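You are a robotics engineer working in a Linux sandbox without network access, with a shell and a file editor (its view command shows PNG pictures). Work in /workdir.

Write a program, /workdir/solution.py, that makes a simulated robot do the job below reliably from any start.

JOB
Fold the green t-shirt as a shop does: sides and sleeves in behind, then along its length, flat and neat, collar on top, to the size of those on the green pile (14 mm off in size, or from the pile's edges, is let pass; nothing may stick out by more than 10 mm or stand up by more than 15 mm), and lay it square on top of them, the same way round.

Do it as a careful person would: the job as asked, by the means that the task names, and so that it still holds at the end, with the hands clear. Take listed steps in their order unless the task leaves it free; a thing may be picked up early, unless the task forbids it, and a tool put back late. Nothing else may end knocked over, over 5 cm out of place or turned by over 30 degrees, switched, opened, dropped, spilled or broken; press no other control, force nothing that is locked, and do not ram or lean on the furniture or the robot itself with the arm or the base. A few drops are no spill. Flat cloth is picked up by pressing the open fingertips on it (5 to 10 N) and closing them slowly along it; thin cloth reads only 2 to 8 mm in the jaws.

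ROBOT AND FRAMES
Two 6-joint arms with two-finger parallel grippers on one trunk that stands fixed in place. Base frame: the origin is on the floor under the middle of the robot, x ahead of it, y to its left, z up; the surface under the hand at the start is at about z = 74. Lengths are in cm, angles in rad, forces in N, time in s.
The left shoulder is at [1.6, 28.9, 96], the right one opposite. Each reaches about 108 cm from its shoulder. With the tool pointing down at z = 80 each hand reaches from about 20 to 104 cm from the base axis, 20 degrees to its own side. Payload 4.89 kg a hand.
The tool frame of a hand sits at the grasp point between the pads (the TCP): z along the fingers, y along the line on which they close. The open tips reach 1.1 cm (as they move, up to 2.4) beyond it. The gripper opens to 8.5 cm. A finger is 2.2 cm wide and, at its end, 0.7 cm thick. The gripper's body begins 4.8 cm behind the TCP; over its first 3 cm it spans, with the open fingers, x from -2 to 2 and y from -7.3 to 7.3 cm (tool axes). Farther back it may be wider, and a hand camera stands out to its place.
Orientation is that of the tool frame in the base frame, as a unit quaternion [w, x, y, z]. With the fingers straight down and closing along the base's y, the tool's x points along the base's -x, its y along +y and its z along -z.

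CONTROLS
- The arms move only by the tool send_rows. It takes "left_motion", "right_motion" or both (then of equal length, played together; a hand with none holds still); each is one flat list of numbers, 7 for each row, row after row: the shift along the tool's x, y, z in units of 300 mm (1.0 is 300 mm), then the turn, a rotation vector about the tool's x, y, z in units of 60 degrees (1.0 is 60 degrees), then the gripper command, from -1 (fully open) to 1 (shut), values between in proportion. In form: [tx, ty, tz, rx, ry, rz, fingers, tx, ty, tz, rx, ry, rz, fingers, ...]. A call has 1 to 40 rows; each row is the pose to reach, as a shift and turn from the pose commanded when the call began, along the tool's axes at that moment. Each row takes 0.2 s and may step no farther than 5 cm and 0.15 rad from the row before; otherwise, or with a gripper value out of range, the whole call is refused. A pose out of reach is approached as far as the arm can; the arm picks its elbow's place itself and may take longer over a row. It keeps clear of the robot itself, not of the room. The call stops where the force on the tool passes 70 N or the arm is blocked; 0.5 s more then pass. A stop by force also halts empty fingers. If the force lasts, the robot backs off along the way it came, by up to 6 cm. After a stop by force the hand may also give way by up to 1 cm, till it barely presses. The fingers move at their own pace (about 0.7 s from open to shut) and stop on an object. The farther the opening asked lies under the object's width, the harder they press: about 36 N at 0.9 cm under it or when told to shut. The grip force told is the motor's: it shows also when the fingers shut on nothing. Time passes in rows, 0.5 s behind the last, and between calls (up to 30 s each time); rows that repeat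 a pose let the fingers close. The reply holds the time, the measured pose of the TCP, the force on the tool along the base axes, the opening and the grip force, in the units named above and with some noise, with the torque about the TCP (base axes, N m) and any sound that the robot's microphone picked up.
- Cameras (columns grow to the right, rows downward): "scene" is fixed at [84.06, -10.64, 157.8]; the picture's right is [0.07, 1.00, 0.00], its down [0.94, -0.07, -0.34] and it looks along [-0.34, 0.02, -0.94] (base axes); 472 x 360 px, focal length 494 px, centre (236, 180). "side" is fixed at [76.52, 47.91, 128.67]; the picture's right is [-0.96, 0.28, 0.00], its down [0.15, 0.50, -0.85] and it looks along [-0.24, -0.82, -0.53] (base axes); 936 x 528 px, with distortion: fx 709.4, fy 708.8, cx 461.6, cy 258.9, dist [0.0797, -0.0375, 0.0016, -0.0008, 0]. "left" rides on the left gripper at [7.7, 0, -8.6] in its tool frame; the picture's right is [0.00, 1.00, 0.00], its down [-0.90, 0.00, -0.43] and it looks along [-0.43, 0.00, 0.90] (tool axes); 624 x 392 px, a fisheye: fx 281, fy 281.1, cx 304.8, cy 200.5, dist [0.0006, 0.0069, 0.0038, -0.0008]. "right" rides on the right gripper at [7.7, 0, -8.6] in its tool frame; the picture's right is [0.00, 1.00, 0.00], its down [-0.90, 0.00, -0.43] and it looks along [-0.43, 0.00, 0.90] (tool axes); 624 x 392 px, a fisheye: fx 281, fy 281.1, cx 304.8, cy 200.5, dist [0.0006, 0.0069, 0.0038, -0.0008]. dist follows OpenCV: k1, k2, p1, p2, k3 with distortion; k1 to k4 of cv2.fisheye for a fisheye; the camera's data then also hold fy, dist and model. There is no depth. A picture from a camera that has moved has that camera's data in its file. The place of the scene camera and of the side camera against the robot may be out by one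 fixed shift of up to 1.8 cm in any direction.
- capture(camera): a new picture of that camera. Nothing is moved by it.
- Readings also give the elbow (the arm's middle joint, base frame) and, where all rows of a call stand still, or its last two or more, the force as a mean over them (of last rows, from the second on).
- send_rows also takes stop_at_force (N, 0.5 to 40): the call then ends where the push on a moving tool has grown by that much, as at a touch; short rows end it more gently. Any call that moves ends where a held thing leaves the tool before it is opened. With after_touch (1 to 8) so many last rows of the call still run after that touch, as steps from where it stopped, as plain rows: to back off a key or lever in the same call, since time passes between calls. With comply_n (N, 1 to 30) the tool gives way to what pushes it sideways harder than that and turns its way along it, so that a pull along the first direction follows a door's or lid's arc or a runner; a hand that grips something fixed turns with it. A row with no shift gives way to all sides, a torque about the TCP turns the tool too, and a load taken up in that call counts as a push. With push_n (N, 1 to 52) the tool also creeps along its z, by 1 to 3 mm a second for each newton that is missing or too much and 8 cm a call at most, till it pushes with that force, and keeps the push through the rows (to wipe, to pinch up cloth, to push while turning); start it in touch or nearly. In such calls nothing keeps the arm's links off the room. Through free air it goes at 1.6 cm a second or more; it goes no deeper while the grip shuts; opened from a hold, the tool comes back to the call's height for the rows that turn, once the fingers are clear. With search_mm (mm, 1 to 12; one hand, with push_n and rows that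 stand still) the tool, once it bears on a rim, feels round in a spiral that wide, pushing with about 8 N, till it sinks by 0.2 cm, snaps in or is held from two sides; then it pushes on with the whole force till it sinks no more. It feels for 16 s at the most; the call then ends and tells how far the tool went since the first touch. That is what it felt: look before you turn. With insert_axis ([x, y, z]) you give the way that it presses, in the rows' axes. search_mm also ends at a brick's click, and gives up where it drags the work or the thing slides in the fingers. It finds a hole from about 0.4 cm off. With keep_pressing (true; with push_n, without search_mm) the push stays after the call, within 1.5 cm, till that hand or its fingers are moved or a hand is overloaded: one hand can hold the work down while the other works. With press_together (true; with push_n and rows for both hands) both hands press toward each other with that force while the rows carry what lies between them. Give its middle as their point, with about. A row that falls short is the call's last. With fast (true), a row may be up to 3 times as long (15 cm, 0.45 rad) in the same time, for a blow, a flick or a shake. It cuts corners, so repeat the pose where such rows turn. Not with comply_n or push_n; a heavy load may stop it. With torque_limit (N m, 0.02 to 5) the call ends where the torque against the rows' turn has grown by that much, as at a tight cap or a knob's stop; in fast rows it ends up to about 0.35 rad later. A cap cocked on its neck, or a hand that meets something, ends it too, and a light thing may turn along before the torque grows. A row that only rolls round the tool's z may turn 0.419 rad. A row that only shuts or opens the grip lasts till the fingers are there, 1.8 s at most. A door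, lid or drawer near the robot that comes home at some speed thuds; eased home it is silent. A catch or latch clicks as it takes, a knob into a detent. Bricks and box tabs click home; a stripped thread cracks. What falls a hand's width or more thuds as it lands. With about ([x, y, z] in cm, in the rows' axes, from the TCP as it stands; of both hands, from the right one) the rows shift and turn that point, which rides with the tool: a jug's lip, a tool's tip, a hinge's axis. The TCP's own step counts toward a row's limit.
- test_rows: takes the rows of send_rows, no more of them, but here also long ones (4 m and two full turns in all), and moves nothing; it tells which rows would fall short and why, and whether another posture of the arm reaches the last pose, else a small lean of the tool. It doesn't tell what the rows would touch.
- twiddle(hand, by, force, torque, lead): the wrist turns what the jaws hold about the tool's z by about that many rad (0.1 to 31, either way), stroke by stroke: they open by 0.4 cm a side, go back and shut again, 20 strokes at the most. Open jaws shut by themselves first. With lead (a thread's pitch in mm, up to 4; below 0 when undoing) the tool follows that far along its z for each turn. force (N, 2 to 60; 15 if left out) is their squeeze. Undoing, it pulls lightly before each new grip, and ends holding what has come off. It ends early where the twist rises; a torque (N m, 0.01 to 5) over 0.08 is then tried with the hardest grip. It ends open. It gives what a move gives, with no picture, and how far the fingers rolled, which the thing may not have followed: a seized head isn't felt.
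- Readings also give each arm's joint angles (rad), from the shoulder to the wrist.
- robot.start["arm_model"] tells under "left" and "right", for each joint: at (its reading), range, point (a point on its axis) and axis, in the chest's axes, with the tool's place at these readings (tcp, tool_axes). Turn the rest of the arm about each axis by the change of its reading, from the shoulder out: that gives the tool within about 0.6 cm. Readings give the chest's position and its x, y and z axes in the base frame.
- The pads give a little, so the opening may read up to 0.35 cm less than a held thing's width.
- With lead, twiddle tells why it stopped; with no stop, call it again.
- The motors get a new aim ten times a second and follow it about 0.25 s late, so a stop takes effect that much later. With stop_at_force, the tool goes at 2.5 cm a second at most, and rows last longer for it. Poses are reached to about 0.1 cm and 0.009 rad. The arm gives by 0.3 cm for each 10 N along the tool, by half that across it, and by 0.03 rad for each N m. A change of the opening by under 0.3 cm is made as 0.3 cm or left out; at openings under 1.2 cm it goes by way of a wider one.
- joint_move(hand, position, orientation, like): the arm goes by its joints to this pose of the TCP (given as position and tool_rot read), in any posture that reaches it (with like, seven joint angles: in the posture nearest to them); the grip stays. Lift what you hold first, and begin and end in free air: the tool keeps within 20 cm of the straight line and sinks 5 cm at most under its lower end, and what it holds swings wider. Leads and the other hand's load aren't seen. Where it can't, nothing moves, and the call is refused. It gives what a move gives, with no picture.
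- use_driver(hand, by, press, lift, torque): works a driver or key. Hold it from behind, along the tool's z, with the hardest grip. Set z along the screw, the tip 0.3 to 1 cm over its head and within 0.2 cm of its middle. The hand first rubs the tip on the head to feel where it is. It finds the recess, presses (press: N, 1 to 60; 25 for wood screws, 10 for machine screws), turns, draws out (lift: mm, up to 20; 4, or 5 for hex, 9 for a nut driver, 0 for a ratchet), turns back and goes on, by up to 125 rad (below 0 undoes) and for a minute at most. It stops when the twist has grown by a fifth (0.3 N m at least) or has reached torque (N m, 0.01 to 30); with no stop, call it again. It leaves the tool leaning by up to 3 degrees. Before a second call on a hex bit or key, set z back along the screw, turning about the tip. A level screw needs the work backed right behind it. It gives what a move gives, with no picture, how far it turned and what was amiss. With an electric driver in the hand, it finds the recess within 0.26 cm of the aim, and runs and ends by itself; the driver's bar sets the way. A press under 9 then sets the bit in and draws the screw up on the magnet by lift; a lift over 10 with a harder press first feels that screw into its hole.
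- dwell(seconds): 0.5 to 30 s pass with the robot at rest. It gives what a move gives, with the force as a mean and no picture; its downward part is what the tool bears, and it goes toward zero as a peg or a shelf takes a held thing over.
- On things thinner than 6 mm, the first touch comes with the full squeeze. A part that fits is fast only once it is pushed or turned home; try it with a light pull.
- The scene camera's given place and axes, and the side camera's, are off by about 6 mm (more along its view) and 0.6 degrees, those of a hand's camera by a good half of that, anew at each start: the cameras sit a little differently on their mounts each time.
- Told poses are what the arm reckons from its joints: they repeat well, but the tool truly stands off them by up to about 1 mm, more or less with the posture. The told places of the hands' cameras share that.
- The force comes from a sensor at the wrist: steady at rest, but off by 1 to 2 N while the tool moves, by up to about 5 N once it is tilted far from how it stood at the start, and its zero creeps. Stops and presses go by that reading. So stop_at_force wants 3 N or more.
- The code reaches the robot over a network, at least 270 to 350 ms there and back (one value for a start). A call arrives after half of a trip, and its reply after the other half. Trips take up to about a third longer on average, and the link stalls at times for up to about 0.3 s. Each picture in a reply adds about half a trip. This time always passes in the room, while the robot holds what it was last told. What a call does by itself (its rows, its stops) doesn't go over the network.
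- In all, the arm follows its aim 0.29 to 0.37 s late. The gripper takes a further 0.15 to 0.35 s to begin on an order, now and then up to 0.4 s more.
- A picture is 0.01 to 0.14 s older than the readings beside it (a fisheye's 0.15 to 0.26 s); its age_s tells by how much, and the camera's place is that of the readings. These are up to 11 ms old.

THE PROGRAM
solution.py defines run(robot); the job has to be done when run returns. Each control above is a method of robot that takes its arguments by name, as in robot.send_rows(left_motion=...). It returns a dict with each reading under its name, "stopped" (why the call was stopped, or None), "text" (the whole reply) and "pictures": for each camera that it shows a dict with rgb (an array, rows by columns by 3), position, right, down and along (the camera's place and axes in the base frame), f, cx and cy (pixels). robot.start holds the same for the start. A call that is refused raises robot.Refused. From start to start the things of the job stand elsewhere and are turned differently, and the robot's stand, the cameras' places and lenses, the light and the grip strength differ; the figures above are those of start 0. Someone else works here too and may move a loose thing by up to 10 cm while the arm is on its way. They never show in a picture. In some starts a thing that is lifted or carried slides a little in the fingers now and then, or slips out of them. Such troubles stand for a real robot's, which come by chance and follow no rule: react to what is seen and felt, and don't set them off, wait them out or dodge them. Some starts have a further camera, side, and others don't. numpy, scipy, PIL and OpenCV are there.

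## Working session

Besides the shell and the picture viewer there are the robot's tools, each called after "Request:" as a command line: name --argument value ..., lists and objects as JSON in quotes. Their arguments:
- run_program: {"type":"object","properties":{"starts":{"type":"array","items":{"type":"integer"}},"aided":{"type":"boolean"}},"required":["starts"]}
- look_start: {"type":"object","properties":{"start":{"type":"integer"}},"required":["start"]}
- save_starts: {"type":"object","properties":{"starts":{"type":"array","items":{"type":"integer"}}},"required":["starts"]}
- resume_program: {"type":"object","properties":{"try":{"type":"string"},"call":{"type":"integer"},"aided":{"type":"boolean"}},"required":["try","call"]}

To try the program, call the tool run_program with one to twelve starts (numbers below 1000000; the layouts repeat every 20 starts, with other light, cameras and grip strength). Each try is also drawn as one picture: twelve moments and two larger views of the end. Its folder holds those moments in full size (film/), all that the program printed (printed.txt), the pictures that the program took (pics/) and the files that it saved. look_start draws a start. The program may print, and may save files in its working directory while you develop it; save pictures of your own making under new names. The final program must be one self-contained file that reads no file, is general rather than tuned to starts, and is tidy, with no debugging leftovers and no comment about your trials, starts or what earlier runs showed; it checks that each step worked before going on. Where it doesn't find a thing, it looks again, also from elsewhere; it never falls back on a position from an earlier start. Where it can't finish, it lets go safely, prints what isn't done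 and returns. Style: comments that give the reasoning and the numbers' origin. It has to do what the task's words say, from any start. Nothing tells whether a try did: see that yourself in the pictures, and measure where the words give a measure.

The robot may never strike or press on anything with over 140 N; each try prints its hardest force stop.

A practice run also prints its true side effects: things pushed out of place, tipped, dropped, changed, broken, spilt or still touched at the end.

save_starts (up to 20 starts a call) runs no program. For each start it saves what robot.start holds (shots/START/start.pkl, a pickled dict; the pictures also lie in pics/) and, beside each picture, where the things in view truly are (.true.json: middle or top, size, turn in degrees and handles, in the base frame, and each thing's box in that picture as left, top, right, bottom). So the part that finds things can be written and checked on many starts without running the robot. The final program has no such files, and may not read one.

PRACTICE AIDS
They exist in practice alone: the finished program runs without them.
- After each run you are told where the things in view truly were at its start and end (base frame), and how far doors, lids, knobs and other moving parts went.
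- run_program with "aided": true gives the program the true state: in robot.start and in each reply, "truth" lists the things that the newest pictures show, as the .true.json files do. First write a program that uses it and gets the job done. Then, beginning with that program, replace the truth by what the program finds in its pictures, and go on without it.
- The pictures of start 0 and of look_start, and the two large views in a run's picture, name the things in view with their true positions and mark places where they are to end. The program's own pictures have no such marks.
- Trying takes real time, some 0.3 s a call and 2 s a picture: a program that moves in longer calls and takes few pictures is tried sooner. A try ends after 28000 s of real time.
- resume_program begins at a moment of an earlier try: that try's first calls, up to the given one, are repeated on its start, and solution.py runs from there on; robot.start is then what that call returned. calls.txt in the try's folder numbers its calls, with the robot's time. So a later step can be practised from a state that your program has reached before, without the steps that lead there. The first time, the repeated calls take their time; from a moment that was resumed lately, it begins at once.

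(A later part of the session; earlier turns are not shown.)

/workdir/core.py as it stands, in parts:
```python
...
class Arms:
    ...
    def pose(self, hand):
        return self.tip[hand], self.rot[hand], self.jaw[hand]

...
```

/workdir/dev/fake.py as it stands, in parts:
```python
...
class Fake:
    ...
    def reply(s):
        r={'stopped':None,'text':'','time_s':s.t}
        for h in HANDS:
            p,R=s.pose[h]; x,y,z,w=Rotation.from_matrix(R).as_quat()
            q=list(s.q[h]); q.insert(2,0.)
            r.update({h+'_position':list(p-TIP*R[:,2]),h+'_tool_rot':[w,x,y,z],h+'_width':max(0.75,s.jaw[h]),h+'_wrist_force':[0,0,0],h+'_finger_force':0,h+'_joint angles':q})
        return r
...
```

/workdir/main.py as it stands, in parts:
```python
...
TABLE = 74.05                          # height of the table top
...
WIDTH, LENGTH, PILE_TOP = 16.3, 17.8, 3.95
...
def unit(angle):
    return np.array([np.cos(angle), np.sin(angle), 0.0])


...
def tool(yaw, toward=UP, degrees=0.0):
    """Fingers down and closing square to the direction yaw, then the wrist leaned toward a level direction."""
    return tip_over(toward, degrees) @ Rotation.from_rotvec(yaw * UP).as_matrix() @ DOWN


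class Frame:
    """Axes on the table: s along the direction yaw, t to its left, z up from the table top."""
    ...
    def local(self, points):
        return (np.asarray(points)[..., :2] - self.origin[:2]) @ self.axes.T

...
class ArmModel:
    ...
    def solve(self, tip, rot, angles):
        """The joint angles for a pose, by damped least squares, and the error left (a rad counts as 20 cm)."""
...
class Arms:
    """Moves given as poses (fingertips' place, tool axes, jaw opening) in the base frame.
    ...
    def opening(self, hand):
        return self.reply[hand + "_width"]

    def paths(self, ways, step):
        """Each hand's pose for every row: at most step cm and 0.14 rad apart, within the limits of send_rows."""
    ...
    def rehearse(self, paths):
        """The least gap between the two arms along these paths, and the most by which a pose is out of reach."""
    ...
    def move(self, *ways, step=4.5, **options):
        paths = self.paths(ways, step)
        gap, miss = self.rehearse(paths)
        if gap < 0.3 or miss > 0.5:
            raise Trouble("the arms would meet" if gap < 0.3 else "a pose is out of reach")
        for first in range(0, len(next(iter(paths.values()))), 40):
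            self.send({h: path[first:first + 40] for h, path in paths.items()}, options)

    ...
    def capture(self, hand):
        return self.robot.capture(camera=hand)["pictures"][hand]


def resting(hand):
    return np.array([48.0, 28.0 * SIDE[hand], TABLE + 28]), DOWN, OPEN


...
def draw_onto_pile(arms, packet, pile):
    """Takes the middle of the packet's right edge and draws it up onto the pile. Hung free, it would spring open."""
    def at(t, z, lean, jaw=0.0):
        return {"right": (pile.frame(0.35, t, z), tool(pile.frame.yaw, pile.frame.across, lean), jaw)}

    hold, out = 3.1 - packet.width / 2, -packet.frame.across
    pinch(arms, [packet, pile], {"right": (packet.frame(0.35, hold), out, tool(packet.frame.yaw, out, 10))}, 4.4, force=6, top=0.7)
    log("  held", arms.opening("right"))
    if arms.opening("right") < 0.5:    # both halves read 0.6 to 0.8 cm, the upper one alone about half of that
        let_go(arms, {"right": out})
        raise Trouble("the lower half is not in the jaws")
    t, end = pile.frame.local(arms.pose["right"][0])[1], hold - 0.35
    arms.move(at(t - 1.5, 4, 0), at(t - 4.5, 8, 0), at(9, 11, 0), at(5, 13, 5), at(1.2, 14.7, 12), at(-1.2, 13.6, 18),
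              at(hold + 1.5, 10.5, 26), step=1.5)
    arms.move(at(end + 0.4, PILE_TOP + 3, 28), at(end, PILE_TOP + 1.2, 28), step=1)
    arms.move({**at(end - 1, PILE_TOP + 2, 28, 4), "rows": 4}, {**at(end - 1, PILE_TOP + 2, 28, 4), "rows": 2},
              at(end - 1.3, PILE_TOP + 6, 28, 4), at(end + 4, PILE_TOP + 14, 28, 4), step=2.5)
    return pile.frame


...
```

View /workdir/dev/s.png

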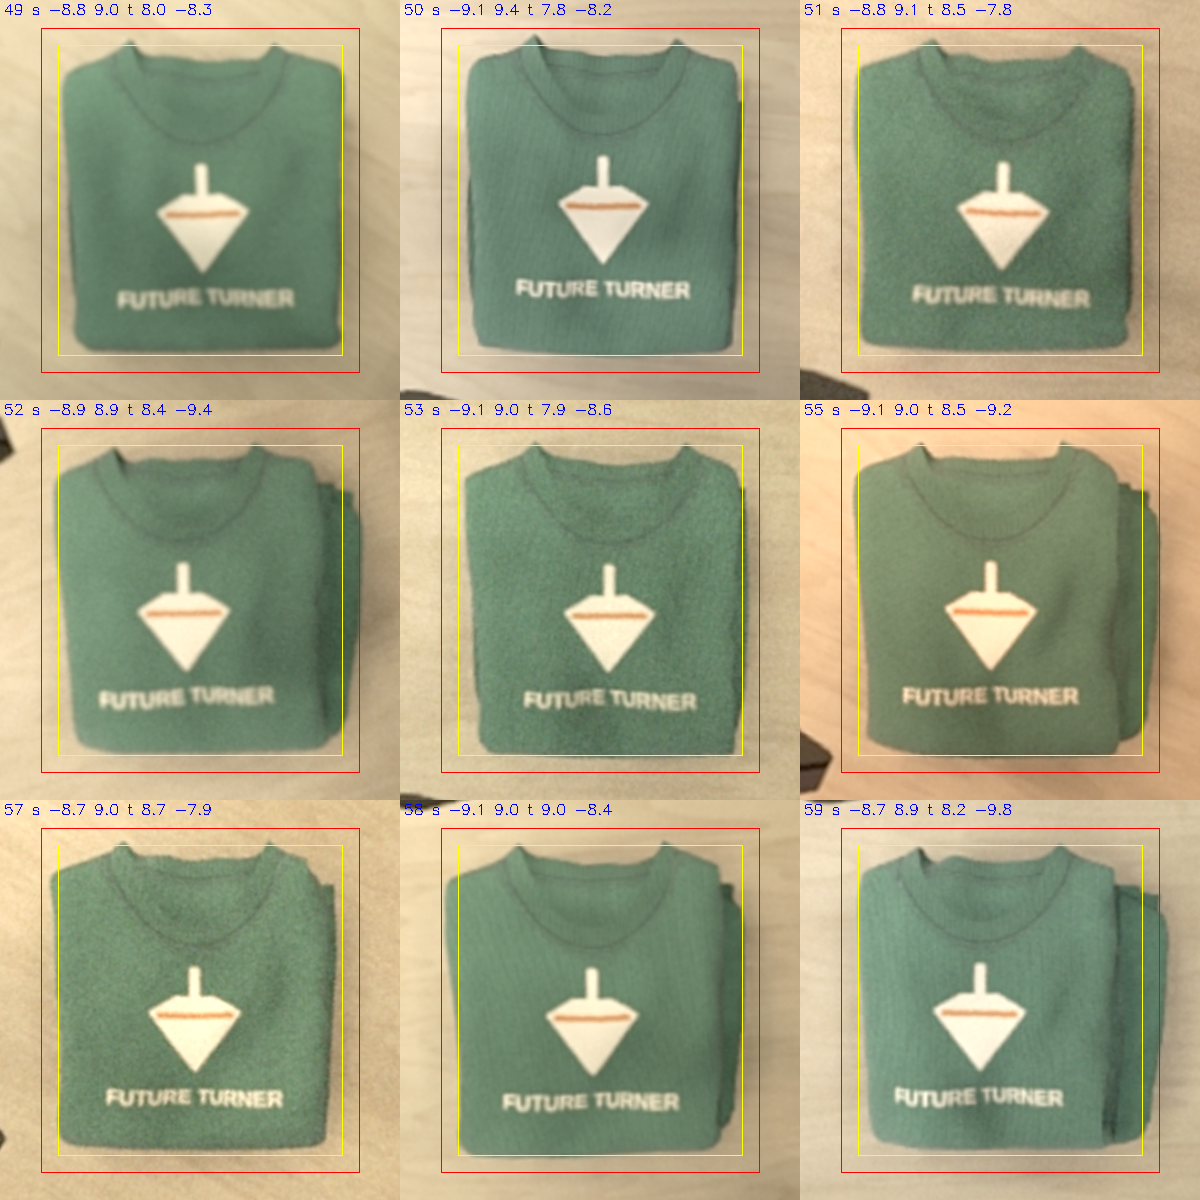

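```bash
cd /workdir && ls runs/050_start59 runs/050_start59/film && cat runs/050_start59/printed.txt && cat runs/050_start59/calls.txt | cut -c1-200 | tail -70
```

```text
runs/050_start59:
calls.txt
film
film.png
pics
printed.txt
solution.py

runs/050_start59/film:
00_0s.png
01_20s.png
02_36s.png
03_63s.png
04_86s.png
05_104s.png
06_128s.png
07_155s.png
08_184s.png
09_232s.png
10_276s.png
11_318s.png
  camera [-0.11, -0.02, 0.49] [-0.07, -0.52, -0.28] 1992 0.23
  shirt (42.09, -6.38, 1.9 deg) 0 0.98 35.27
  shirt (72.05, 1.06, 179.6 deg) 0 0.97 35.22
  shirt (72.16, 0.13, 178.5 deg) 1 0.97 35.21
  shirt (72.56, 0.37, 178.5 deg) 2 0.96 35.28
  strip -0.08 [7.52, 7.62, 7.7, 7.43] [7.49, 7.76, 7.68, 7.71]
    top 3.95  packet (64.97, 0.51, -2.2 deg) 14.8 17.41 0.03
    top 2.65  pile (45.55, -32.78, -1.3 deg) 0.14
    top 2.65  packet (64.82, 0.70, -1.5 deg) 15.26 17.52 0.28
    top 2.65  pile (45.51, -32.74, -1.2 deg) 0.14
    top 2.65  packet (46.24, -9.84, -1.6 deg) 15.21 17.56 0.18
  held 0.8
    top 7.45  packet (45.55, -33.79, -0.3 deg) 17.18 17.32 0.05
    top 6.55  laid [-8.81, -9.74] [8.38, 8.02] 0.91
    top 6.65  laid [-8.7, -9.69] [8.5, 8.08] 0.38
    top 6.55  laid [-8.64, -9.71] [8.58, 8.15] -0.06
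88 186.8 s send_rows
89 189.6 s send_rows
90 190.9 s send_rows
91 191.3 s capture
92 194.4 s send_rows
93 195.8 s send_rows
94 196.1 s capture
95 199.7 s send_rows
96 201.4 s send_rows
97 203.5 s send_rows
98 208.4 s send_rows
99 210.2 s send_rows
100 213.7 s send_rows
101 215.1 s send_rows
102 215.4 s capture
103 217.8 s send_rows
104 219.2 s send_rows
105 219.6 s capture
106 223.3 s send_rows
107 224.7 s send_rows
108 225.0 s capture
109 226.9 s send_rows
110 229.3 s send_rows
111 232.2 s send_rows
112 237.6 s send_rows
113 239.8 s send_rows
114 243.1 s send_rows
115 246.6 s send_rows
116 247.9 s send_rows
117 248.2 s capture
118 250.2 s send_rows
119 252.3 s send_rows
120 253.5 s send_rows
121 255.7 s send_rows
122 256.8 s send_rows
123 259.0 s send_rows
124 260.2 s send_rows
125 262.3 s send_rows
126 263.4 s send_rows
127 265.6 s send_rows
128 266.9 s send_rows
129 269.0 s send_rows
130 270.1 s send_rows
131 272.2 s send_rows
132 273.4 s send_rows
133 275.6 s send_rows
134 276.8 s send_rows
135 278.9 s send_rows
136 280.1 s send_rows
137 282.2 s send_rows
138 283.4 s send_rows
139 284.7 s send_rows
140 286.3 s send_rows
141 287.6 s send_rows
142 288.0 s capture
143 289.9 s send_rows
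144 294.1 s send_rows
145 295.8 s send_rows
146 297.4 s send_rows
147 298.7 s send_rows
148 299.2 s capture
149 301.1 s send_rows
150 305.3 s send_rows
151 307.0 s send_rows
152 308.6 s send_rows
153 310.0 s send_rows
154 310.4 s capture
155 312.4 s send_rows
156 314.2 s send_rows
157 317.5 s send_rows
```

```bash
cd /workdir && cat dev/mk.sh dev/tail_x.py dev/tail_truth.py dev/tail_v.py; for s in 49 50 51 52 53 55 57 58 59; do echo == $s; grep -E "held|strip|packet" runs/050_start$s/printed.txt | cut -c1-120; done; ls runs/050_start59/pics | tail
```

```text
#!/bin/bash
# mk.sh tail...: solution.py = main.py + dev tails
cd /workdir; cat main.py > solution.py; for t in "$@"; do cat dev/tail_$t.py >> solution.py; done

# ---- dev helpers
def tips(arms, tag=""):
    r = arms.robot.capture(camera="scene")
    for t in r.get("truth", []):
        if t["name"] == "green t-shirt":
            c = t["own_corners"]; print("   ", tag, "tips", c[2], c[3], "hem", c[0], c[1], "top %.2f" % (t["top_z"] - TABLE), flush=True); break
def slab(arms, tag=""):
    r = arms.robot.capture(camera="right"); seen = set()
    for t in r.get("truth", []):
        if t["name"].startswith("folded") and t["centre"][2] > 76 and not seen: seen.add(1); print("   ", tag, "slab", t["centre"], t.get("yaw_deg", t.get("yaw")), arms.reply["right_wrist_force"], flush=True)
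def side(arms):
    try: arms.robot.capture(camera="side")
    except Exception: pass
def graze(arms, x, y, yaw, hand="right", dist=22, z=1.6):
    R = tool(yaw, -unit(yaw), 48); p = np.array([x, y, TABLE + z]) - unit(yaw) * (dist - 12)
    o = HANDS[hand == "left"]
    arms.travel({o: resting(o), hand: (p + 10 * UP, R, 8.5)}); arms.move({hand: (p, R, 8.5)}, {hand: (p, R, 8.5), "rows": 2}); arms.picture(hand); arms.move({hand: (p + 10 * UP, R, 8.5)})


# ---- dev tail
def _capture(self, hand):
    r = self.robot.capture(camera=hand)
    self.truth = r.get("truth", [])
    return r["pictures"][hand]
Arms.capture = _capture
def _wrap(f):
    def g(arms, *a, **k):
        out = f(arms, *a, **k)
        for t in arms.truth:
            if t["name"] == "green t-shirt": print("    top %.2f" % (t["top_z"] - TABLE), end="", flush=True)
        return out
    return g
see_folded = _wrap(see_folded)


_LAY = np.array([[54.9, 11.2, 55.1], [62.5, 30.7, 61.3], [60.0, 29.4, 53.1], [61.3, 28.6, 50.9], [59.2, 22.7, 67.5], [65.7, 29.9, 55.2], [55.6, 28.7, 65.4], [54.5, 25.8, 58.5], [56.1, 27.2, 61.8], [52.6, 19.5, 65.0], [59.3, 20.0, 52.6], [58.8, 29.6, 67.7], [55.3, 26.8, 59.6], [57.9, 24.7, 53.5], [57.8, 27.4, 67.1], [65.9, 27.7, 58.0], [53.0, 18.3, 62.5], [67.8, 21.1, 67.0], [60.5, 32.2, 55.9], [54.4, 24.1, 71.1]])
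def layout(robot):
    return int(np.linalg.norm(_LAY - [*robot.start["left_position"][:2], robot.start["right_position"][0]], axis=1).argmin())
== 49
  strip 0.03 [7.52, 7.77, 7.9, 7.91] [7.36, 7.73, 7.85, 7.85]
    top 3.65  packet (64.57, -0.25, 0.7 deg) 14.98 17.1 0.48
    top 2.55  packet (64.51, -0.11, 0.9 deg) 15.57 17.73 0.63
    top 2.55  packet (48.37, -18.52, 32.6 deg) 15.61 17.63 0.47
  held 0.59
    top 6.95  packet (61.06, -38.31, 32.6 deg) 15.73 17.58 0.56
== 50
  strip 0.01 [7.58, 7.56, 7.68, 7.66] [7.43, 7.69, 7.57, 7.59]
    top 3.55  packet (65.60, -0.25, 0.7 deg) 14.73 17.75 0.48
    top 2.55  packet (65.46, -0.15, 1.2 deg) 15.28 18.38 0.35
    top 2.55  packet (65.94, -10.98, 4.5 deg) 15.27 18.41 0.21
  held 0.65
    top 7.05  packet (68.07, -34.31, 3.4 deg) 15.51 18.0 0.49
== 51
  strip -0.06 [7.74, 7.83, 7.79, 7.63] [7.76, 7.8, 7.83, 7.87]
    top 4.25  packet (65.13, 0.16, -1.0 deg) 15.29 17.49 0.19
    top 2.55  packet (65.01, 0.15, 0.5 deg) 15.87 17.64 0.37
    top 2.55  packet (54.43, -13.35, 10.3 deg) 15.94 17.75 0.39
  held 0.7
    top 7.05  packet (58.81, -35.74, 10.6 deg) 15.57 17.83 0.41
== 52
  strip -0.06 [7.43, 7.75, 7.7, 7.51] [7.45, 7.75, 7.68, 7.74]
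    top 3.45  packet (64.92, -0.49, 1.0 deg) 14.97 17.39 0.63
    top 2.55  packet (64.92, -0.34, 1.4 deg) 15.53 17.91 0.39
    top 2.55  packet (64.18, -17.60, -21.8 deg) 15.48 17.93 0.38
  held 0.64
    top 7.05  packet (55.10, -39.80, -21.1 deg) 17.12 17.55 0.23
== 53
  strip -0.15 [7.54, 7.62, 7.57, 7.39] [7.46, 7.76, 7.81, 7.74]
    top 3.55  packet (65.15, 0.97, -1.3 deg) 14.8 17.5 0.33
    top 2.55  packet (65.09, 1.06, -0.8 deg) 15.47 17.84 0.29
    top 2.55  packet (51.59, -10.10, 3.8 deg) 15.44 17.86 0.36
  held 0.8
    top 7.25  packet (53.10, -33.53, 5.3 deg) 15.65 17.79 0.5
== 55
  strip -0.22 [7.7, 7.57, 7.44, 7.31] [7.55, 7.8, 7.56, 7.69]
    top 3.45  packet (65.55, -0.21, -0.7 deg) 15.03 17.5 0.41
    top 2.55  packet (65.47, -0.14, -0.6 deg) 15.55 18.26 0.31
    top 2.55  packet (39.82, -16.23, 25.6 deg) 15.53 18.2 0.31
  held 0.68
    top 7.05  packet (50.07, -37.49, 24.6 deg) 16.98 17.93 0.26
== 57
  strip -0.06 [7.71, 7.8, 7.76, 7.59] [7.67, 7.97, 7.76, 7.79]
    top 3.45  packet (65.06, 1.37, -1.2 deg) 15.38 17.47 0.34
    top 2.45  packet (65.00, 1.43, -1.2 deg) 15.97 17.82 0.23
    top 2.45  packet (42.95, -9.65, 30.2 deg) 15.99 17.76 0.17
  held 0.67
    top 7.25  packet (54.70, -29.69, 29.9 deg) 15.75 17.47 0.4
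== 58
  strip -0.1 [7.78, 7.76, 7.62, 7.48] [7.6, 7.87, 7.76, 7.78]
    top 3.55  packet (65.10, -0.25, 0.1 deg) 15.11 17.55 0.12
    top 2.55  packet (65.00, -0.19, 0.1 deg) 15.6 17.9 0.21
    top 2.55  packet (61.04, -9.54, -3.4 deg) 15.57 17.9 0.22
  held 0.67
    top 7.45  packet (59.46, -32.73, -2.3 deg) 16.55 17.85 0.36
== 59
  strip -0.08 [7.52, 7.62, 7.7, 7.43] [7.49, 7.76, 7.68, 7.71]
    top 3.95  packet (64.97, 0.51, -2.2 deg) 14.8 17.41 0.03
    top 2.65  packet (64.82, 0.70, -1.5 deg) 15.26 17.52 0.28
    top 2.65  packet (46.24, -9.84, -1.6 deg) 15.21 17.56 0.18
  held 0.8
    top 7.45  packet (45.55, -33.79, -0.3 deg) 17.18 17.32 0.05
136_right.json
136_right.png
147_right.json
147_right.png
174_right.json
174_right.png
181_right.json
181_right.png
188_right.json
188_right.png
```

View /workdir/runs/050_start59/film.png

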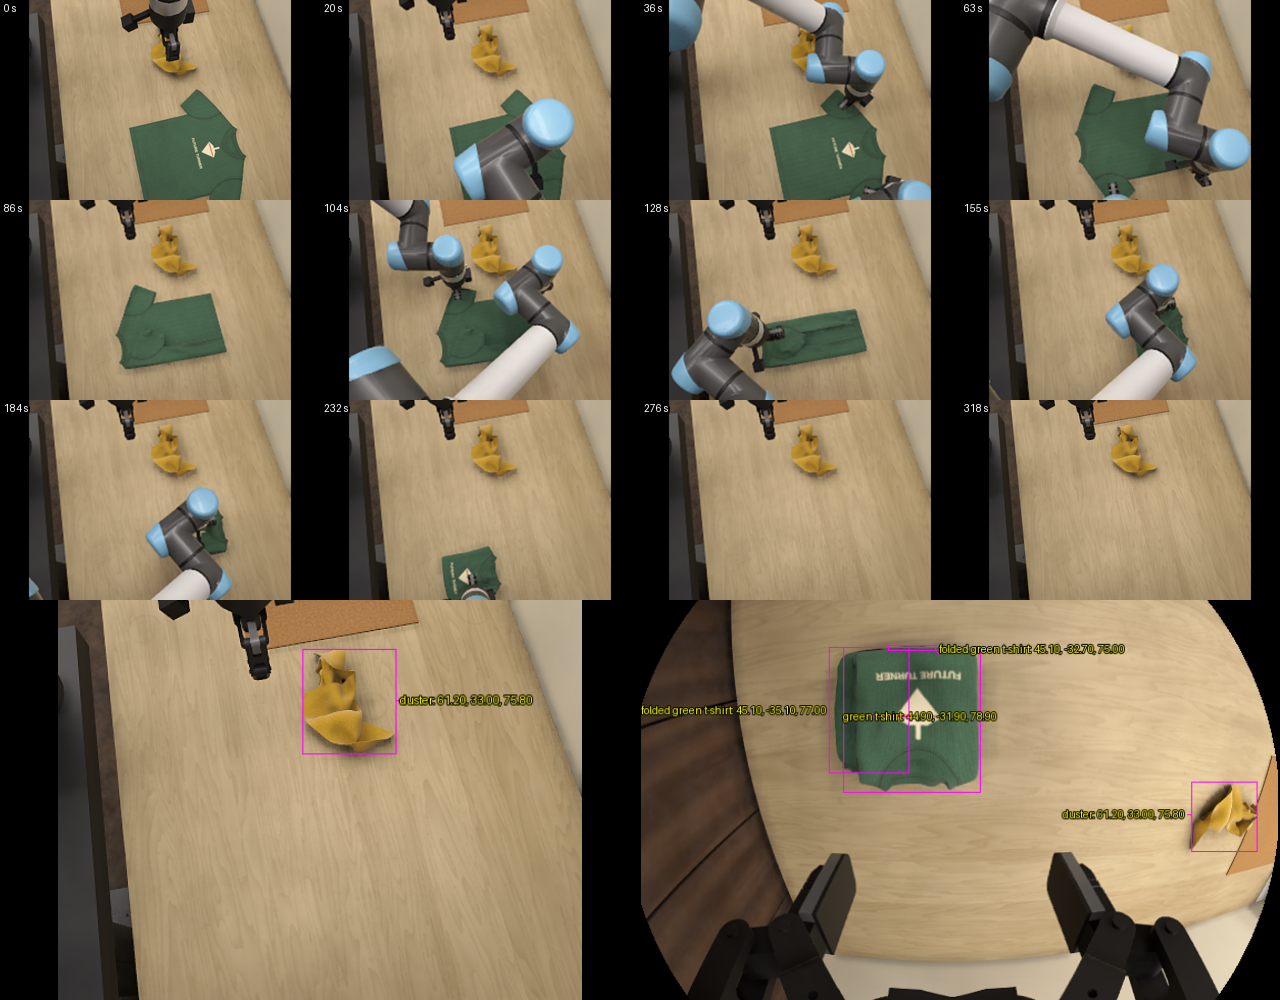

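```bash
cd /workdir && cat > dev/tail_e.py <<'EOF'

def slab2(arms, tag, cam="left"):
    r = arms.robot.capture(camera=cam)
    out = {}
    for t in r.get("truth", []):
        if t["name"].startswith("folded"): out[round(t["centre"][2])] = (np.round(PILE.local(t["centre"]), 1).tolist(), t.get("yaw"))
    print(tag, out.get(77), np.round(arms.reply["right_wrist_force"], 1), arms.opening("right"), flush=True)
PILE = Frame(45.51, -32.74, np.radians(-1.2))
def run(robot):
    arms = Arms(robot)
    arms.pose["right"] = (*arms.pose["right"][:2], 0.0)
    def at(t, z, lean, jaw=0.0):
        return {"right": (PILE(0.35, t, z), tool(PILE.yaw, PILE.across, lean), jaw)}
    hold = 3.1 - 15.21 / 2
    t, end = PILE.local(arms.pose["right"][0])[1], hold - 0.35
    R = tool(np.pi, unit(0), 48); p = PILE(21, 7, 5)
    right = arms.pose["right"]
    arms.move({"left": (np.array([70, 20, TABLE + 28]), tool(np.pi / 2), 8.5)}, {"left": (np.array([70, 0, TABLE + 18]), tool(np.pi - 0.01, unit(0), 48), 8.5)}, {"left": (p, R, 8.5)})
    slab2(arms, "start")
    for w in [(t - 1.5, 4, 0), (t - 4.5, 8, 0), (9, 11, 0), (7, 12, 2.5), (5, 13, 5), (3.1, 13.85, 8.5), (1.2, 14.7, 12), (-1.2, 13.6, 18), (hold + 1.5, 10.5, 26), (end + 0.4, PILE_TOP + 3, 28), (end, PILE_TOP + 1.2, 28)]:
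        arms.move(at(*w), step=1.5)
        slab2(arms, np.round(w, 1))
EOF
dev/mk.sh x e
```

```text
(no output)
```

Request:
resume_program --try "runs/050_start59" --call 111 --aided true

```text
start 59: the program crashed; ended at 232 s after 0 calls; force stops 0; side effects: fair tee is still touched; picture: runs/051_start59/film.png
truly, at the start (base frame, cm): green t-shirt middle [60.4, -5.7, 74.2], its own corners (two of the hem, then the upper outer ends) [[41.7, 7.2, 74.2], [42.6, -19.7, 74.4], [69.8, -26.3, 74.3], [68.5, 15.5, 74.3]], the middle of its top edge [76.4, -5.2, 74.2], 100% lying open; folded green t-shirt middle [45.4, -32.8, 77.0], turned -91.0 degrees; folded green t-shirt middle [45.1, -32.7, 75.0], turned -94.0 degrees; duster middle [61.2, 33.0, 75.8], its own corners [[58.7, 44.2, 74.5], [60.5, 34.5, 74.1], [70.1, 24.5, 74.8], [55.1, 35.9, 74.3]], 25% lying open
truly, at the end (base frame, cm): green t-shirt middle [45.5, -9.3, 75.1], its own corners (two of the hem, then the upper outer ends) [[52.9, -7.1, 74.9], [53.1, -12.4, 75.0], [47.4, -4.6, 75.5], [48.5, -13.4, 74.5]], the middle of its top edge [54.1, -10.0, 74.5], 26% lying open; folded green t-shirt middle [45.1, -32.7, 75.0], turned -94.0 degrees; folded green t-shirt middle [45.4, -32.8, 77.0], turned -91.0 degrees; duster middle [61.2, 33.0, 75.8], its own corners [[58.7, 44.2, 74.5], [60.5, 34.5, 74.1], [70.1, 24.5, 74.8], [55.1, 35.9, 74.3]], 25% lying open
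Traceback (most recent call last):
  File "solution.py", line 960, in run
    arms.move({"left": (np.array([70, 20, TABLE + 28]), tool(np.pi / 2), 8.5)}, {"left": (np.array([70, 0, TABLE + 18]), tool(np.pi - 0.01, unit(0), 48), 8.5)}, {"left": (p, R, 8.5)})
    ~~~~~~~~~^^^^^^^^^^^^^^^^^^^^^^^^^^^^^^^^^^^^^^^^^^^^^^^^^^^^^^^^^^^^^^^^^^^^^^^^^^^^^^^^^^^^^^^^^^^^^^^^^^^^^^^^^^^^^^^^^^^^^^^^^^^^^^^^^^^^^^^^^^^^^^^^^^^^^^^^^^^^^^^^^^^^^^^^^^
  File "solution.py", line 226, in move
    raise Trouble("the arms would meet" if gap < 0.3 else "a pose is out of reach")
<run_path>.Trouble: a pose is out of reach
```

```bash
cd /workdir && cat > dev/t9.py <<'EOF'
import sys,pickle; sys.path.insert(0,'.')
from main import *
class R: start=pickle.load(open('shots/19/start.pkl','rb'))
arms=Arms(R)
PILE = Frame(45.51, -32.74, np.radians(-1.2))
def setp(h,pose):
    ang=np.array(arms.reply[h+"_joint angles"]); m=arms.models[h]
    a=ang[m.moving]
    for tip,rot,j in arms.paths([{h:pose}],4.5)[h]: a,e=m.solve(tip,rot,a)
    ang[m.moving]=a; arms.reply=dict(arms.reply); arms.reply[h+"_joint angles"]=ang; arms.pose[h]=pose; return e
setp('left',resting('left')); 
def at(t, z, lean, jaw=0.0): return (PILE(0.35, t, z), tool(PILE.yaw, PILE.across, lean), jaw)
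setp('right',at(18.5,0.3,-10))
keep=(dict(arms.reply),dict(arms.pose))
for yaw in (np.pi-0.01,-np.pi+0.01,-2.6,-2.3):
  for lean in (48,35,25):
    for (s,t,z) in ((21,7,5),(21,12,8),(18,18,8)):
        arms.reply,arms.pose=dict(keep[0]),dict(keep[1])
        Rr=tool(yaw,-unit(yaw),lean)
        ways=[{"left": (np.array([72, 20, TABLE + 28]), tool(yaw/2), 8.5)}, {"left": (np.array([70, 0, TABLE + 18]), tool(yaw,-unit(yaw),lean), 8.5)}, {"left": (PILE(s,t,z), Rr, 8.5)}]
        g=arms.rehearse(arms.paths(ways,4.5))
        for w in ways: setp('left',w['left'])
        g2=arms.rehearse(arms.paths([{'right':at(9,11,0)},{'right':at(1.2,14.7,12)},{'right':at(-5,5,28)}],4.5))
        print(round(yaw,2),lean,(s,t,z),np.round(g,1),np.round(g2,1))
EOF
python3 dev/t9.py
```

```text
3.13 48 (21, 7, 5) [ 8.1 51.3] [9.3 0. ]
3.13 48 (21, 12, 8) [11.8 51.3] [13.  0.]
3.13 48 (18, 18, 8) [15.2 51.3] [17.  0.]
3.13 35 (21, 7, 5) [ 3.2 52.2] [7.6 0. ]
3.13 35 (21, 12, 8) [11.5 52.4] [14.6  0. ]
3.13 35 (18, 18, 8) [ 6.7 18.2] [7.6 0. ]
3.13 25 (21, 7, 5) [ 7.6 34.1] [11.2  0. ]
3.13 25 (21, 12, 8) [ 7.  25.9] [8.8 0. ]
3.13 25 (18, 18, 8) [10.  11.5] [10.7  0. ]
-3.13 48 (21, 7, 5) [ 5.6 52.6] [6.9 0. ]
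-3.13 48 (21, 12, 8) [ 8.5 51.1] [9.6 0. ]
-3.13 48 (18, 18, 8) [11.1 49.9] [12.7  0. ]
-3.13 35 (21, 7, 5) [ 5.5 57.7] [6.8 0. ]
-3.13 35 (21, 12, 8) [ 8.6 56.1] [9.8 0. ]
-3.13 35 (18, 18, 8) [11.  54.3] [12.8  0. ]
-3.13 25 (21, 7, 5) [ 2.5 59.4] [5.4 0. ]
-3.13 25 (21, 12, 8) [ 0.7 58.6] [3.3 0. ]
-3.13 25 (18, 18, 8) [12.6  0. ] [12.7  0. ]
-2.6 48 (21, 7, 5) [ 1.3 54.4] [2.5 0. ]
-2.6 48 (21, 12, 8) [ 6.8 28. ] [10.1  0. ]
-2.6 48 (18, 18, 8) [11.6  0. ] [12.9  0. ]
-2.6 35 (21, 7, 5) [ 8.2 27. ] [10.9  0. ]
-2.6 35 (21, 12, 8) [11.6  9.9] [12.3  0. ]
-2.6 35 (18, 18, 8) [11.4  0. ] [12.7  0. ]
-2.6 25 (21, 7, 5) [ 9.7 17.9] [10.4  0. ]
-2.6 25 (21, 12, 8) [12.7  0. ] [13.7  0. ]
-2.6 25 (18, 18, 8) [11.2  0. ] [12.5  0. ]
-2.3 48 (21, 7, 5) [12.8  0. ] [14.  0.]
-2.3 48 (21, 12, 8) [12.1  0. ] [12.9  0. ]
-2.3 48 (18, 18, 8) [10.2  0. ] [11.6  0. ]
-2.3 35 (21, 7, 5) [12.3  0. ] [13.2  0. ]
-2.3 35 (21, 12, 8) [11.7  0. ] [12.7  0. ]
-2.3 35 (18, 18, 8) [10.  0.] [11.3  0. ]
-2.3 25 (21, 7, 5) [11.1  0. ] [11.5  0. ]
-2.3 25 (21, 12, 8) [11.1  0. ] [11.9  0. ]
-2.3 25 (18, 18, 8) [9.9 0. ] [11.1  0. ]
```

```bash
cd /workdir && python3 - <<'EOF'
s=open('dev/tail_e.py').read()
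a=s.index('    R = tool(np.pi, unit(0), 48)'); b=s.index('    slab2(arms, "start")')
s=s[:a]+'''    yaw = -2.6; R = tool(yaw, -unit(yaw), 48)
    arms.move({"left": (np.array([72, 20, TABLE + 28]), tool(yaw / 2), 8.5)}, {"left": (np.array([70, 0, TABLE + 18]), R, 8.5)}, {"left": (PILE(18, 18, 8), R, 8.5)})
'''+s[b:]
open('dev/tail_e.py','w').write(s)
EOF
dev/mk.sh x e
```

```text
(no output)
```

Request:
resume_program --try "runs/050_start59" --call 111 --aided true

```text
start 59: the program ran to its end; ended at 261 s after 24 calls; force stops 0; side effects: fair tee is still touched; picture: runs/052_start59/film.png
truly, at the start (base frame, cm): green t-shirt middle [60.4, -5.7, 74.2], its own corners (two of the hem, then the upper outer ends) [[41.7, 7.2, 74.2], [42.6, -19.7, 74.4], [69.8, -26.3, 74.3], [68.5, 15.5, 74.3]], the middle of its top edge [76.4, -5.2, 74.2], 100% lying open; folded green t-shirt middle [45.4, -32.8, 77.0], turned -91.0 degrees; folded green t-shirt middle [45.1, -32.7, 75.0], turned -94.0 degrees; duster middle [61.2, 33.0, 75.8], its own corners [[58.7, 44.2, 74.5], [60.5, 34.5, 74.1], [70.1, 24.5, 74.8], [55.1, 35.9, 74.3]], 25% lying open
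truly, at the end (base frame, cm): green t-shirt middle [44.8, -32.4, 79.1], its own corners (two of the hem, then the upper outer ends) [[52.2, -29.6, 78.9], [52.3, -35.9, 78.9], [46.7, -27.9, 79.5], [47.7, -36.9, 78.4]], the middle of its top edge [53.3, -33.2, 78.4], 26% lying open; folded green t-shirt middle [45.2, -34.5, 77.0], turned -93.0 degrees; folded green t-shirt middle [45.1, -32.7, 75.0], turned -94.0 degrees
start ([-0.1, -0.1], -91.0) [ 0.4 -0.6  5.1] 0.8
[16.7  4.   0. ] ([-0.1, -0.1], -91.0) [-0.7  0.3 -0.6] 0.72
[13.7  8.   0. ] ([-0.1, -0.1], -91.0) [-0.3  0.6 -0.5] 0.72
[ 9 11  0] ([-0.1, -0.1], -91.0) [-0.9  0.9 -0.5] 0.72
[ 7.  12.   2.5] ([-0.1, -0.1], -91.0) [-0.2  0.7 -0.5] 0.72
[ 5 13  5] ([-0.1, -0.1], -91.0) [-0.3 -0.1 -0.7] 0.72
[ 3.1 13.8  8.5] ([-0.3, -1.8], -93.0) [-0.8  0.2 -0.8] 0.72
[ 1.2 14.7 12. ] ([-0.3, -1.8], -93.0) [-0.7 -0.1 -0.6] 0.72
[-1.2 13.6 18. ] ([-0.3, -1.8], -93.0) [-0.6 -0.6 -0.3] 0.72
[-3.  10.5 26. ] ([-0.3, -1.8], -93.0) [-0.7 -0.9 -0.5] 0.72
[-4.5  7.  28. ] ([-0.3, -1.8], -93.0) [-0.8 -1.  -0.1] 0.72
[-4.9  5.2 28. ] ([-0.3, -1.8], -93.0) [-1.6 -0.1 10.1] 0.68
```

```bash
cd /workdir && cat > dev/strip.py <<'EOF'
# strip.py rundir cols x0 x1 y0 y1 scale [regex]: crops of a run's pictures
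import sys,glob,cv2,numpy as np
D=sys.argv[1]; n=int(sys.argv[2]); x0,x1,y0,y1=map(int,sys.argv[3:7]); k=float(sys.argv[7]); pat=sys.argv[8] if len(sys.argv)>8 else '*left.png'
ims=[]
for f in sorted(glob.glob(D+'/pics/'+pat)):
    im=cv2.imread(f)[y0:y1,x0:x1].astype(float); im=np.clip(im*215/np.percentile(im[...,1],95),0,255); im=(255*(im/255)**0.7).astype(np.uint8)
    im=cv2.resize(im,None,fx=k,fy=k,interpolation=cv2.INTER_CUBIC); cv2.putText(im,f.split('/')[-1][:3],(2,12),0,0.45,(0,0,255),1); ims.append(im)
while len(ims)%n: ims.append(ims[0]*0)
cv2.imwrite('dev/s.png',np.vstack([np.hstack(ims[i:i+n]) for i in range(0,len(ims),n)]))
EOF
ls runs/052_start59/pics | head -30; python3 dev/strip.py runs/052_start59 3 130 470 0 250 1.25
```

```text
143_left.json
143_left.png
145_left.json
145_left.png
148_left.json
148_left.png
150_left.json
150_left.png
152_left.json
152_left.png
154_left.json
154_left.png
156_left.json
156_left.png
158_left.json
158_left.png
160_left.json
160_left.png
163_left.json
163_left.png
165_left.json
165_left.png
167_left.json
167_left.png
```

View /workdir/dev/s.png

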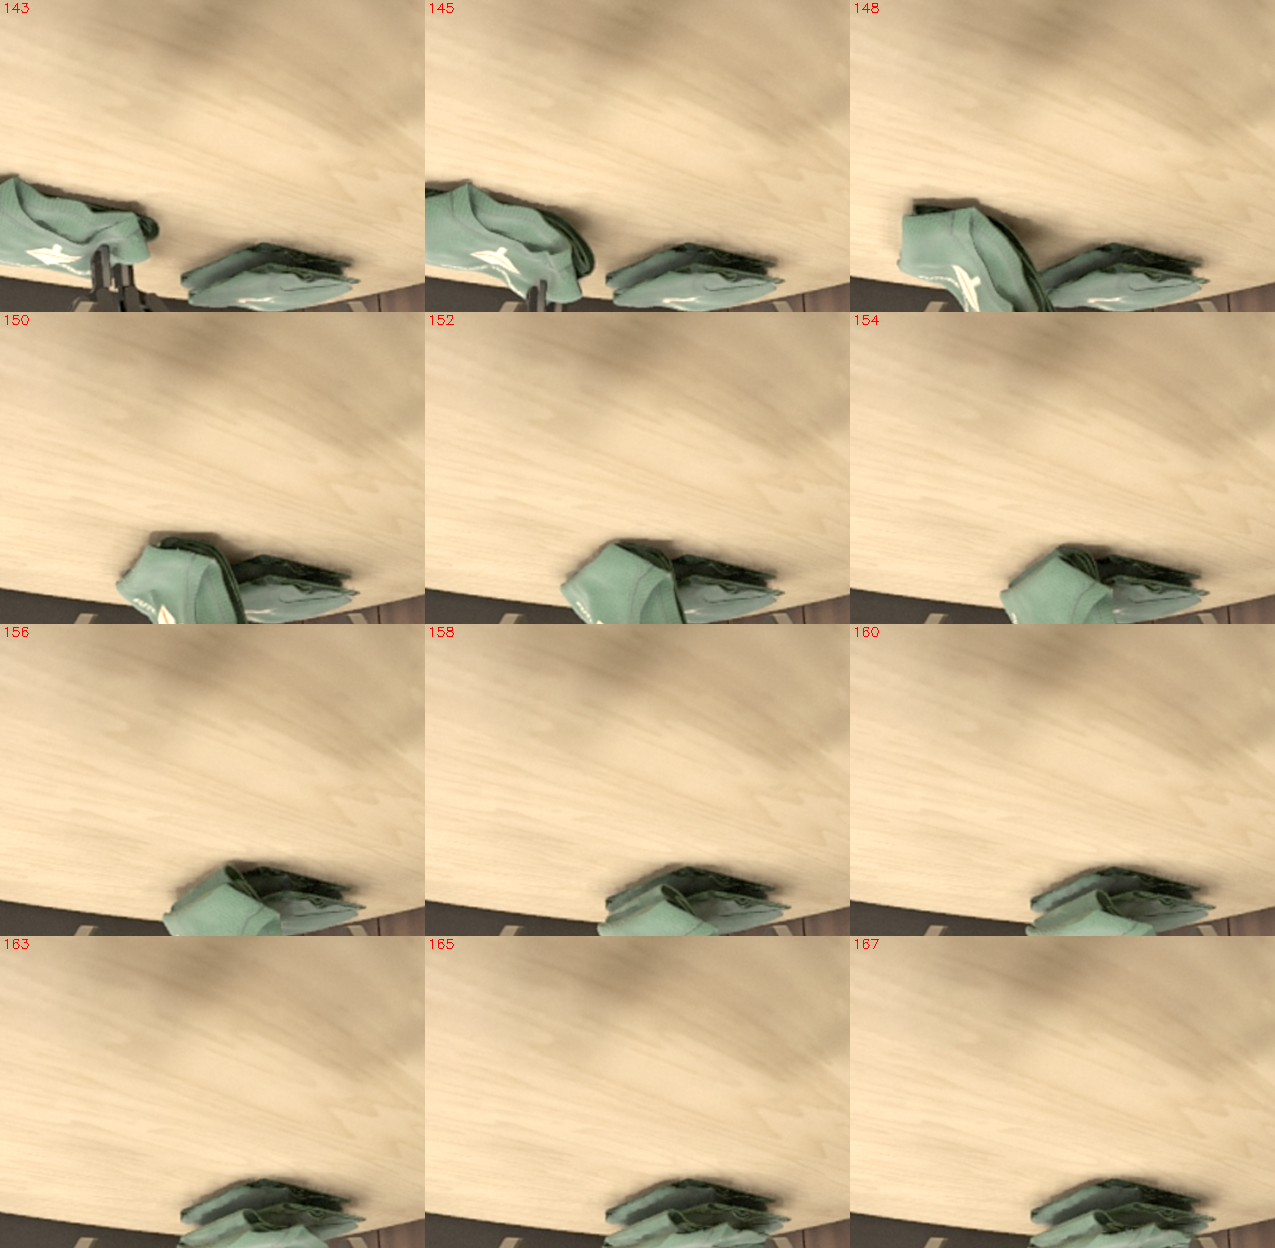

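```bash
cd /workdir && sed -i 's/im=cv2.imread(f)\[y0:y1,x0:x1\]/im=cv2.imread(f)[y0:y1,x0:x1][::-1,::-1]/' dev/strip.py && python3 dev/strip.py runs/052_start59 3 160 430 150 340 1.6
```

```text
(no output)
```

View /workdir/dev/s.png

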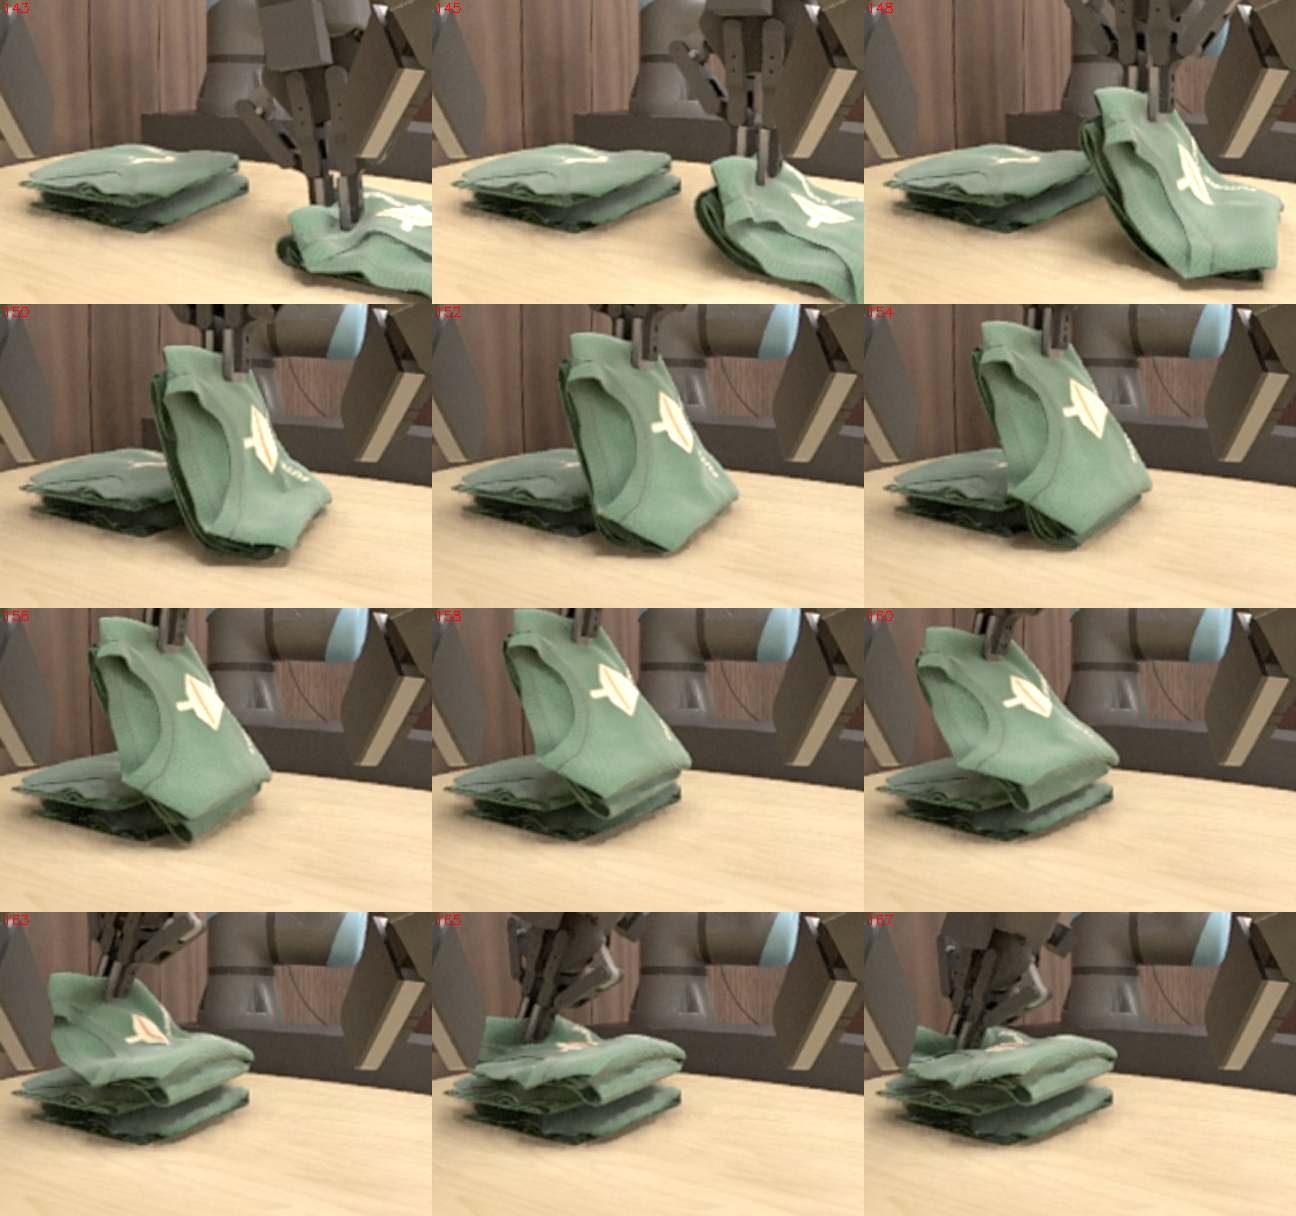

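```bash
cd /workdir && python3 - <<'EOF'
s=open('dev/tail_e.py').read()
a=s.index('    for w in ['); b=s.index('        arms.move(at(*w)')
s=s[:a]+'''    arms.move(at(t - 1.5, 4, 0), at(t - 4, 8, 0), step=1.5)
    for w in [(11.5, 12, 0), (10, 14.5, 0), (8, 16.3, 3), (6, 16.6, 6), (4, 16.4, 9), (1.5, 15.5, 12), (-1.2, 13.6, 18), (hold + 1.5, 10.5, 26), (end + 0.4, PILE_TOP + 3, 28), (end, PILE_TOP + 1.2, 28)]:
'''+s[b:]+'''    arms.move({**at(end - 1, PILE_TOP + 2, 28, 4), "rows": 4}, {**at(end - 1, PILE_TOP + 2, 28, 4), "rows": 2},
              at(end - 1.3, PILE_TOP + 6, 28, 4), at(end + 4, PILE_TOP + 14, 28, 4), step=2.5)
    slab2(arms, "end")
'''
open('dev/tail_e.py','w').write(s)
EOF
dev/mk.sh x e
```

```text
(no output)
```

Request:
resume_program --try "runs/050_start59" --call 111 --aided true

```text
start 59: the program ran to its end; ended at 265 s after 25 calls; force stops 0; side effects: none; picture: runs/053_start59/film.png
truly, at the start (base frame, cm): green t-shirt middle [60.4, -5.7, 74.2], its own corners (two of the hem, then the upper outer ends) [[41.7, 7.2, 74.2], [42.6, -19.7, 74.4], [69.8, -26.3, 74.3], [68.5, 15.5, 74.3]], the middle of its top edge [76.4, -5.2, 74.2], 100% lying open; folded green t-shirt middle [45.4, -32.8, 77.0], turned -91.0 degrees; folded green t-shirt middle [45.1, -32.7, 75.0], turned -94.0 degrees; duster middle [61.2, 33.0, 75.8], its own corners [[58.7, 44.2, 74.5], [60.5, 34.5, 74.1], [70.1, 24.5, 74.8], [55.1, 35.9, 74.3]], 25% lying open
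truly, at the end (base frame, cm): green t-shirt middle [44.9, -31.0, 79.0], its own corners (two of the hem, then the upper outer ends) [[50.8, -24.0, 75.2], [52.2, -35.5, 78.9], [46.9, -27.8, 79.6], [49.4, -27.2, 79.1]], the middle of its top edge [53.2, -32.2, 78.6], 30% lying open; folded green t-shirt middle [45.4, -33.4, 77.0], turned -93.0 degrees; folded green t-shirt middle [45.1, -32.7, 75.0], turned -94.0 degrees
start ([-0.1, -0.1], -91.0) [ 0.4 -0.6  5.1] 0.8
[11.5 12.   0. ] ([-0.1, -0.1], -91.0) [-0.6  0.6 -0.5] 0.72
[10.  14.5  0. ] ([-0.1, -0.1], -91.0) [-0.5  0.8 -0.7] 0.72
[ 8.  16.3  3. ] ([-0.1, -0.1], -91.0) [-0.9  0.3 -0.9] 0.72
[ 6.  16.6  6. ] ([-0.1, -0.1], -91.0) [-0.8  0.2 -0.8] 0.72
[ 4.  16.4  9. ] ([-0.1, -0.1], -91.0) [-0.7  0.2 -0.8] 0.72
[ 1.5 15.5 12. ] ([0.0, -0.6], -93.0) [-0.4 -0.3 -0.5] 0.72
[-1.2 13.6 18. ] ([-0.1, -0.7], -93.0) [-1.  -0.3 -0.3] 0.72
[-3.  10.5 26. ] ([-0.1, -0.7], -93.0) [-1.  -0.8 -0.8] 0.72
[-4.5  7.  28. ] ([-0.1, -0.7], -93.0) [-0.9 -0.6 -0.1] 0.72
[-4.9  5.2 28. ] ([-0.1, -0.7], -93.0) [-2.1  0.2  7. ] 0.72
end ([-0.1, -0.7], -93.0) [-0.6 -1.6 -0.5] 4.07
```

```bash
cd /workdir && python3 dev/strip.py runs/053_start59 3 160 430 150 340 1.6
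```

```text
(no output)
```

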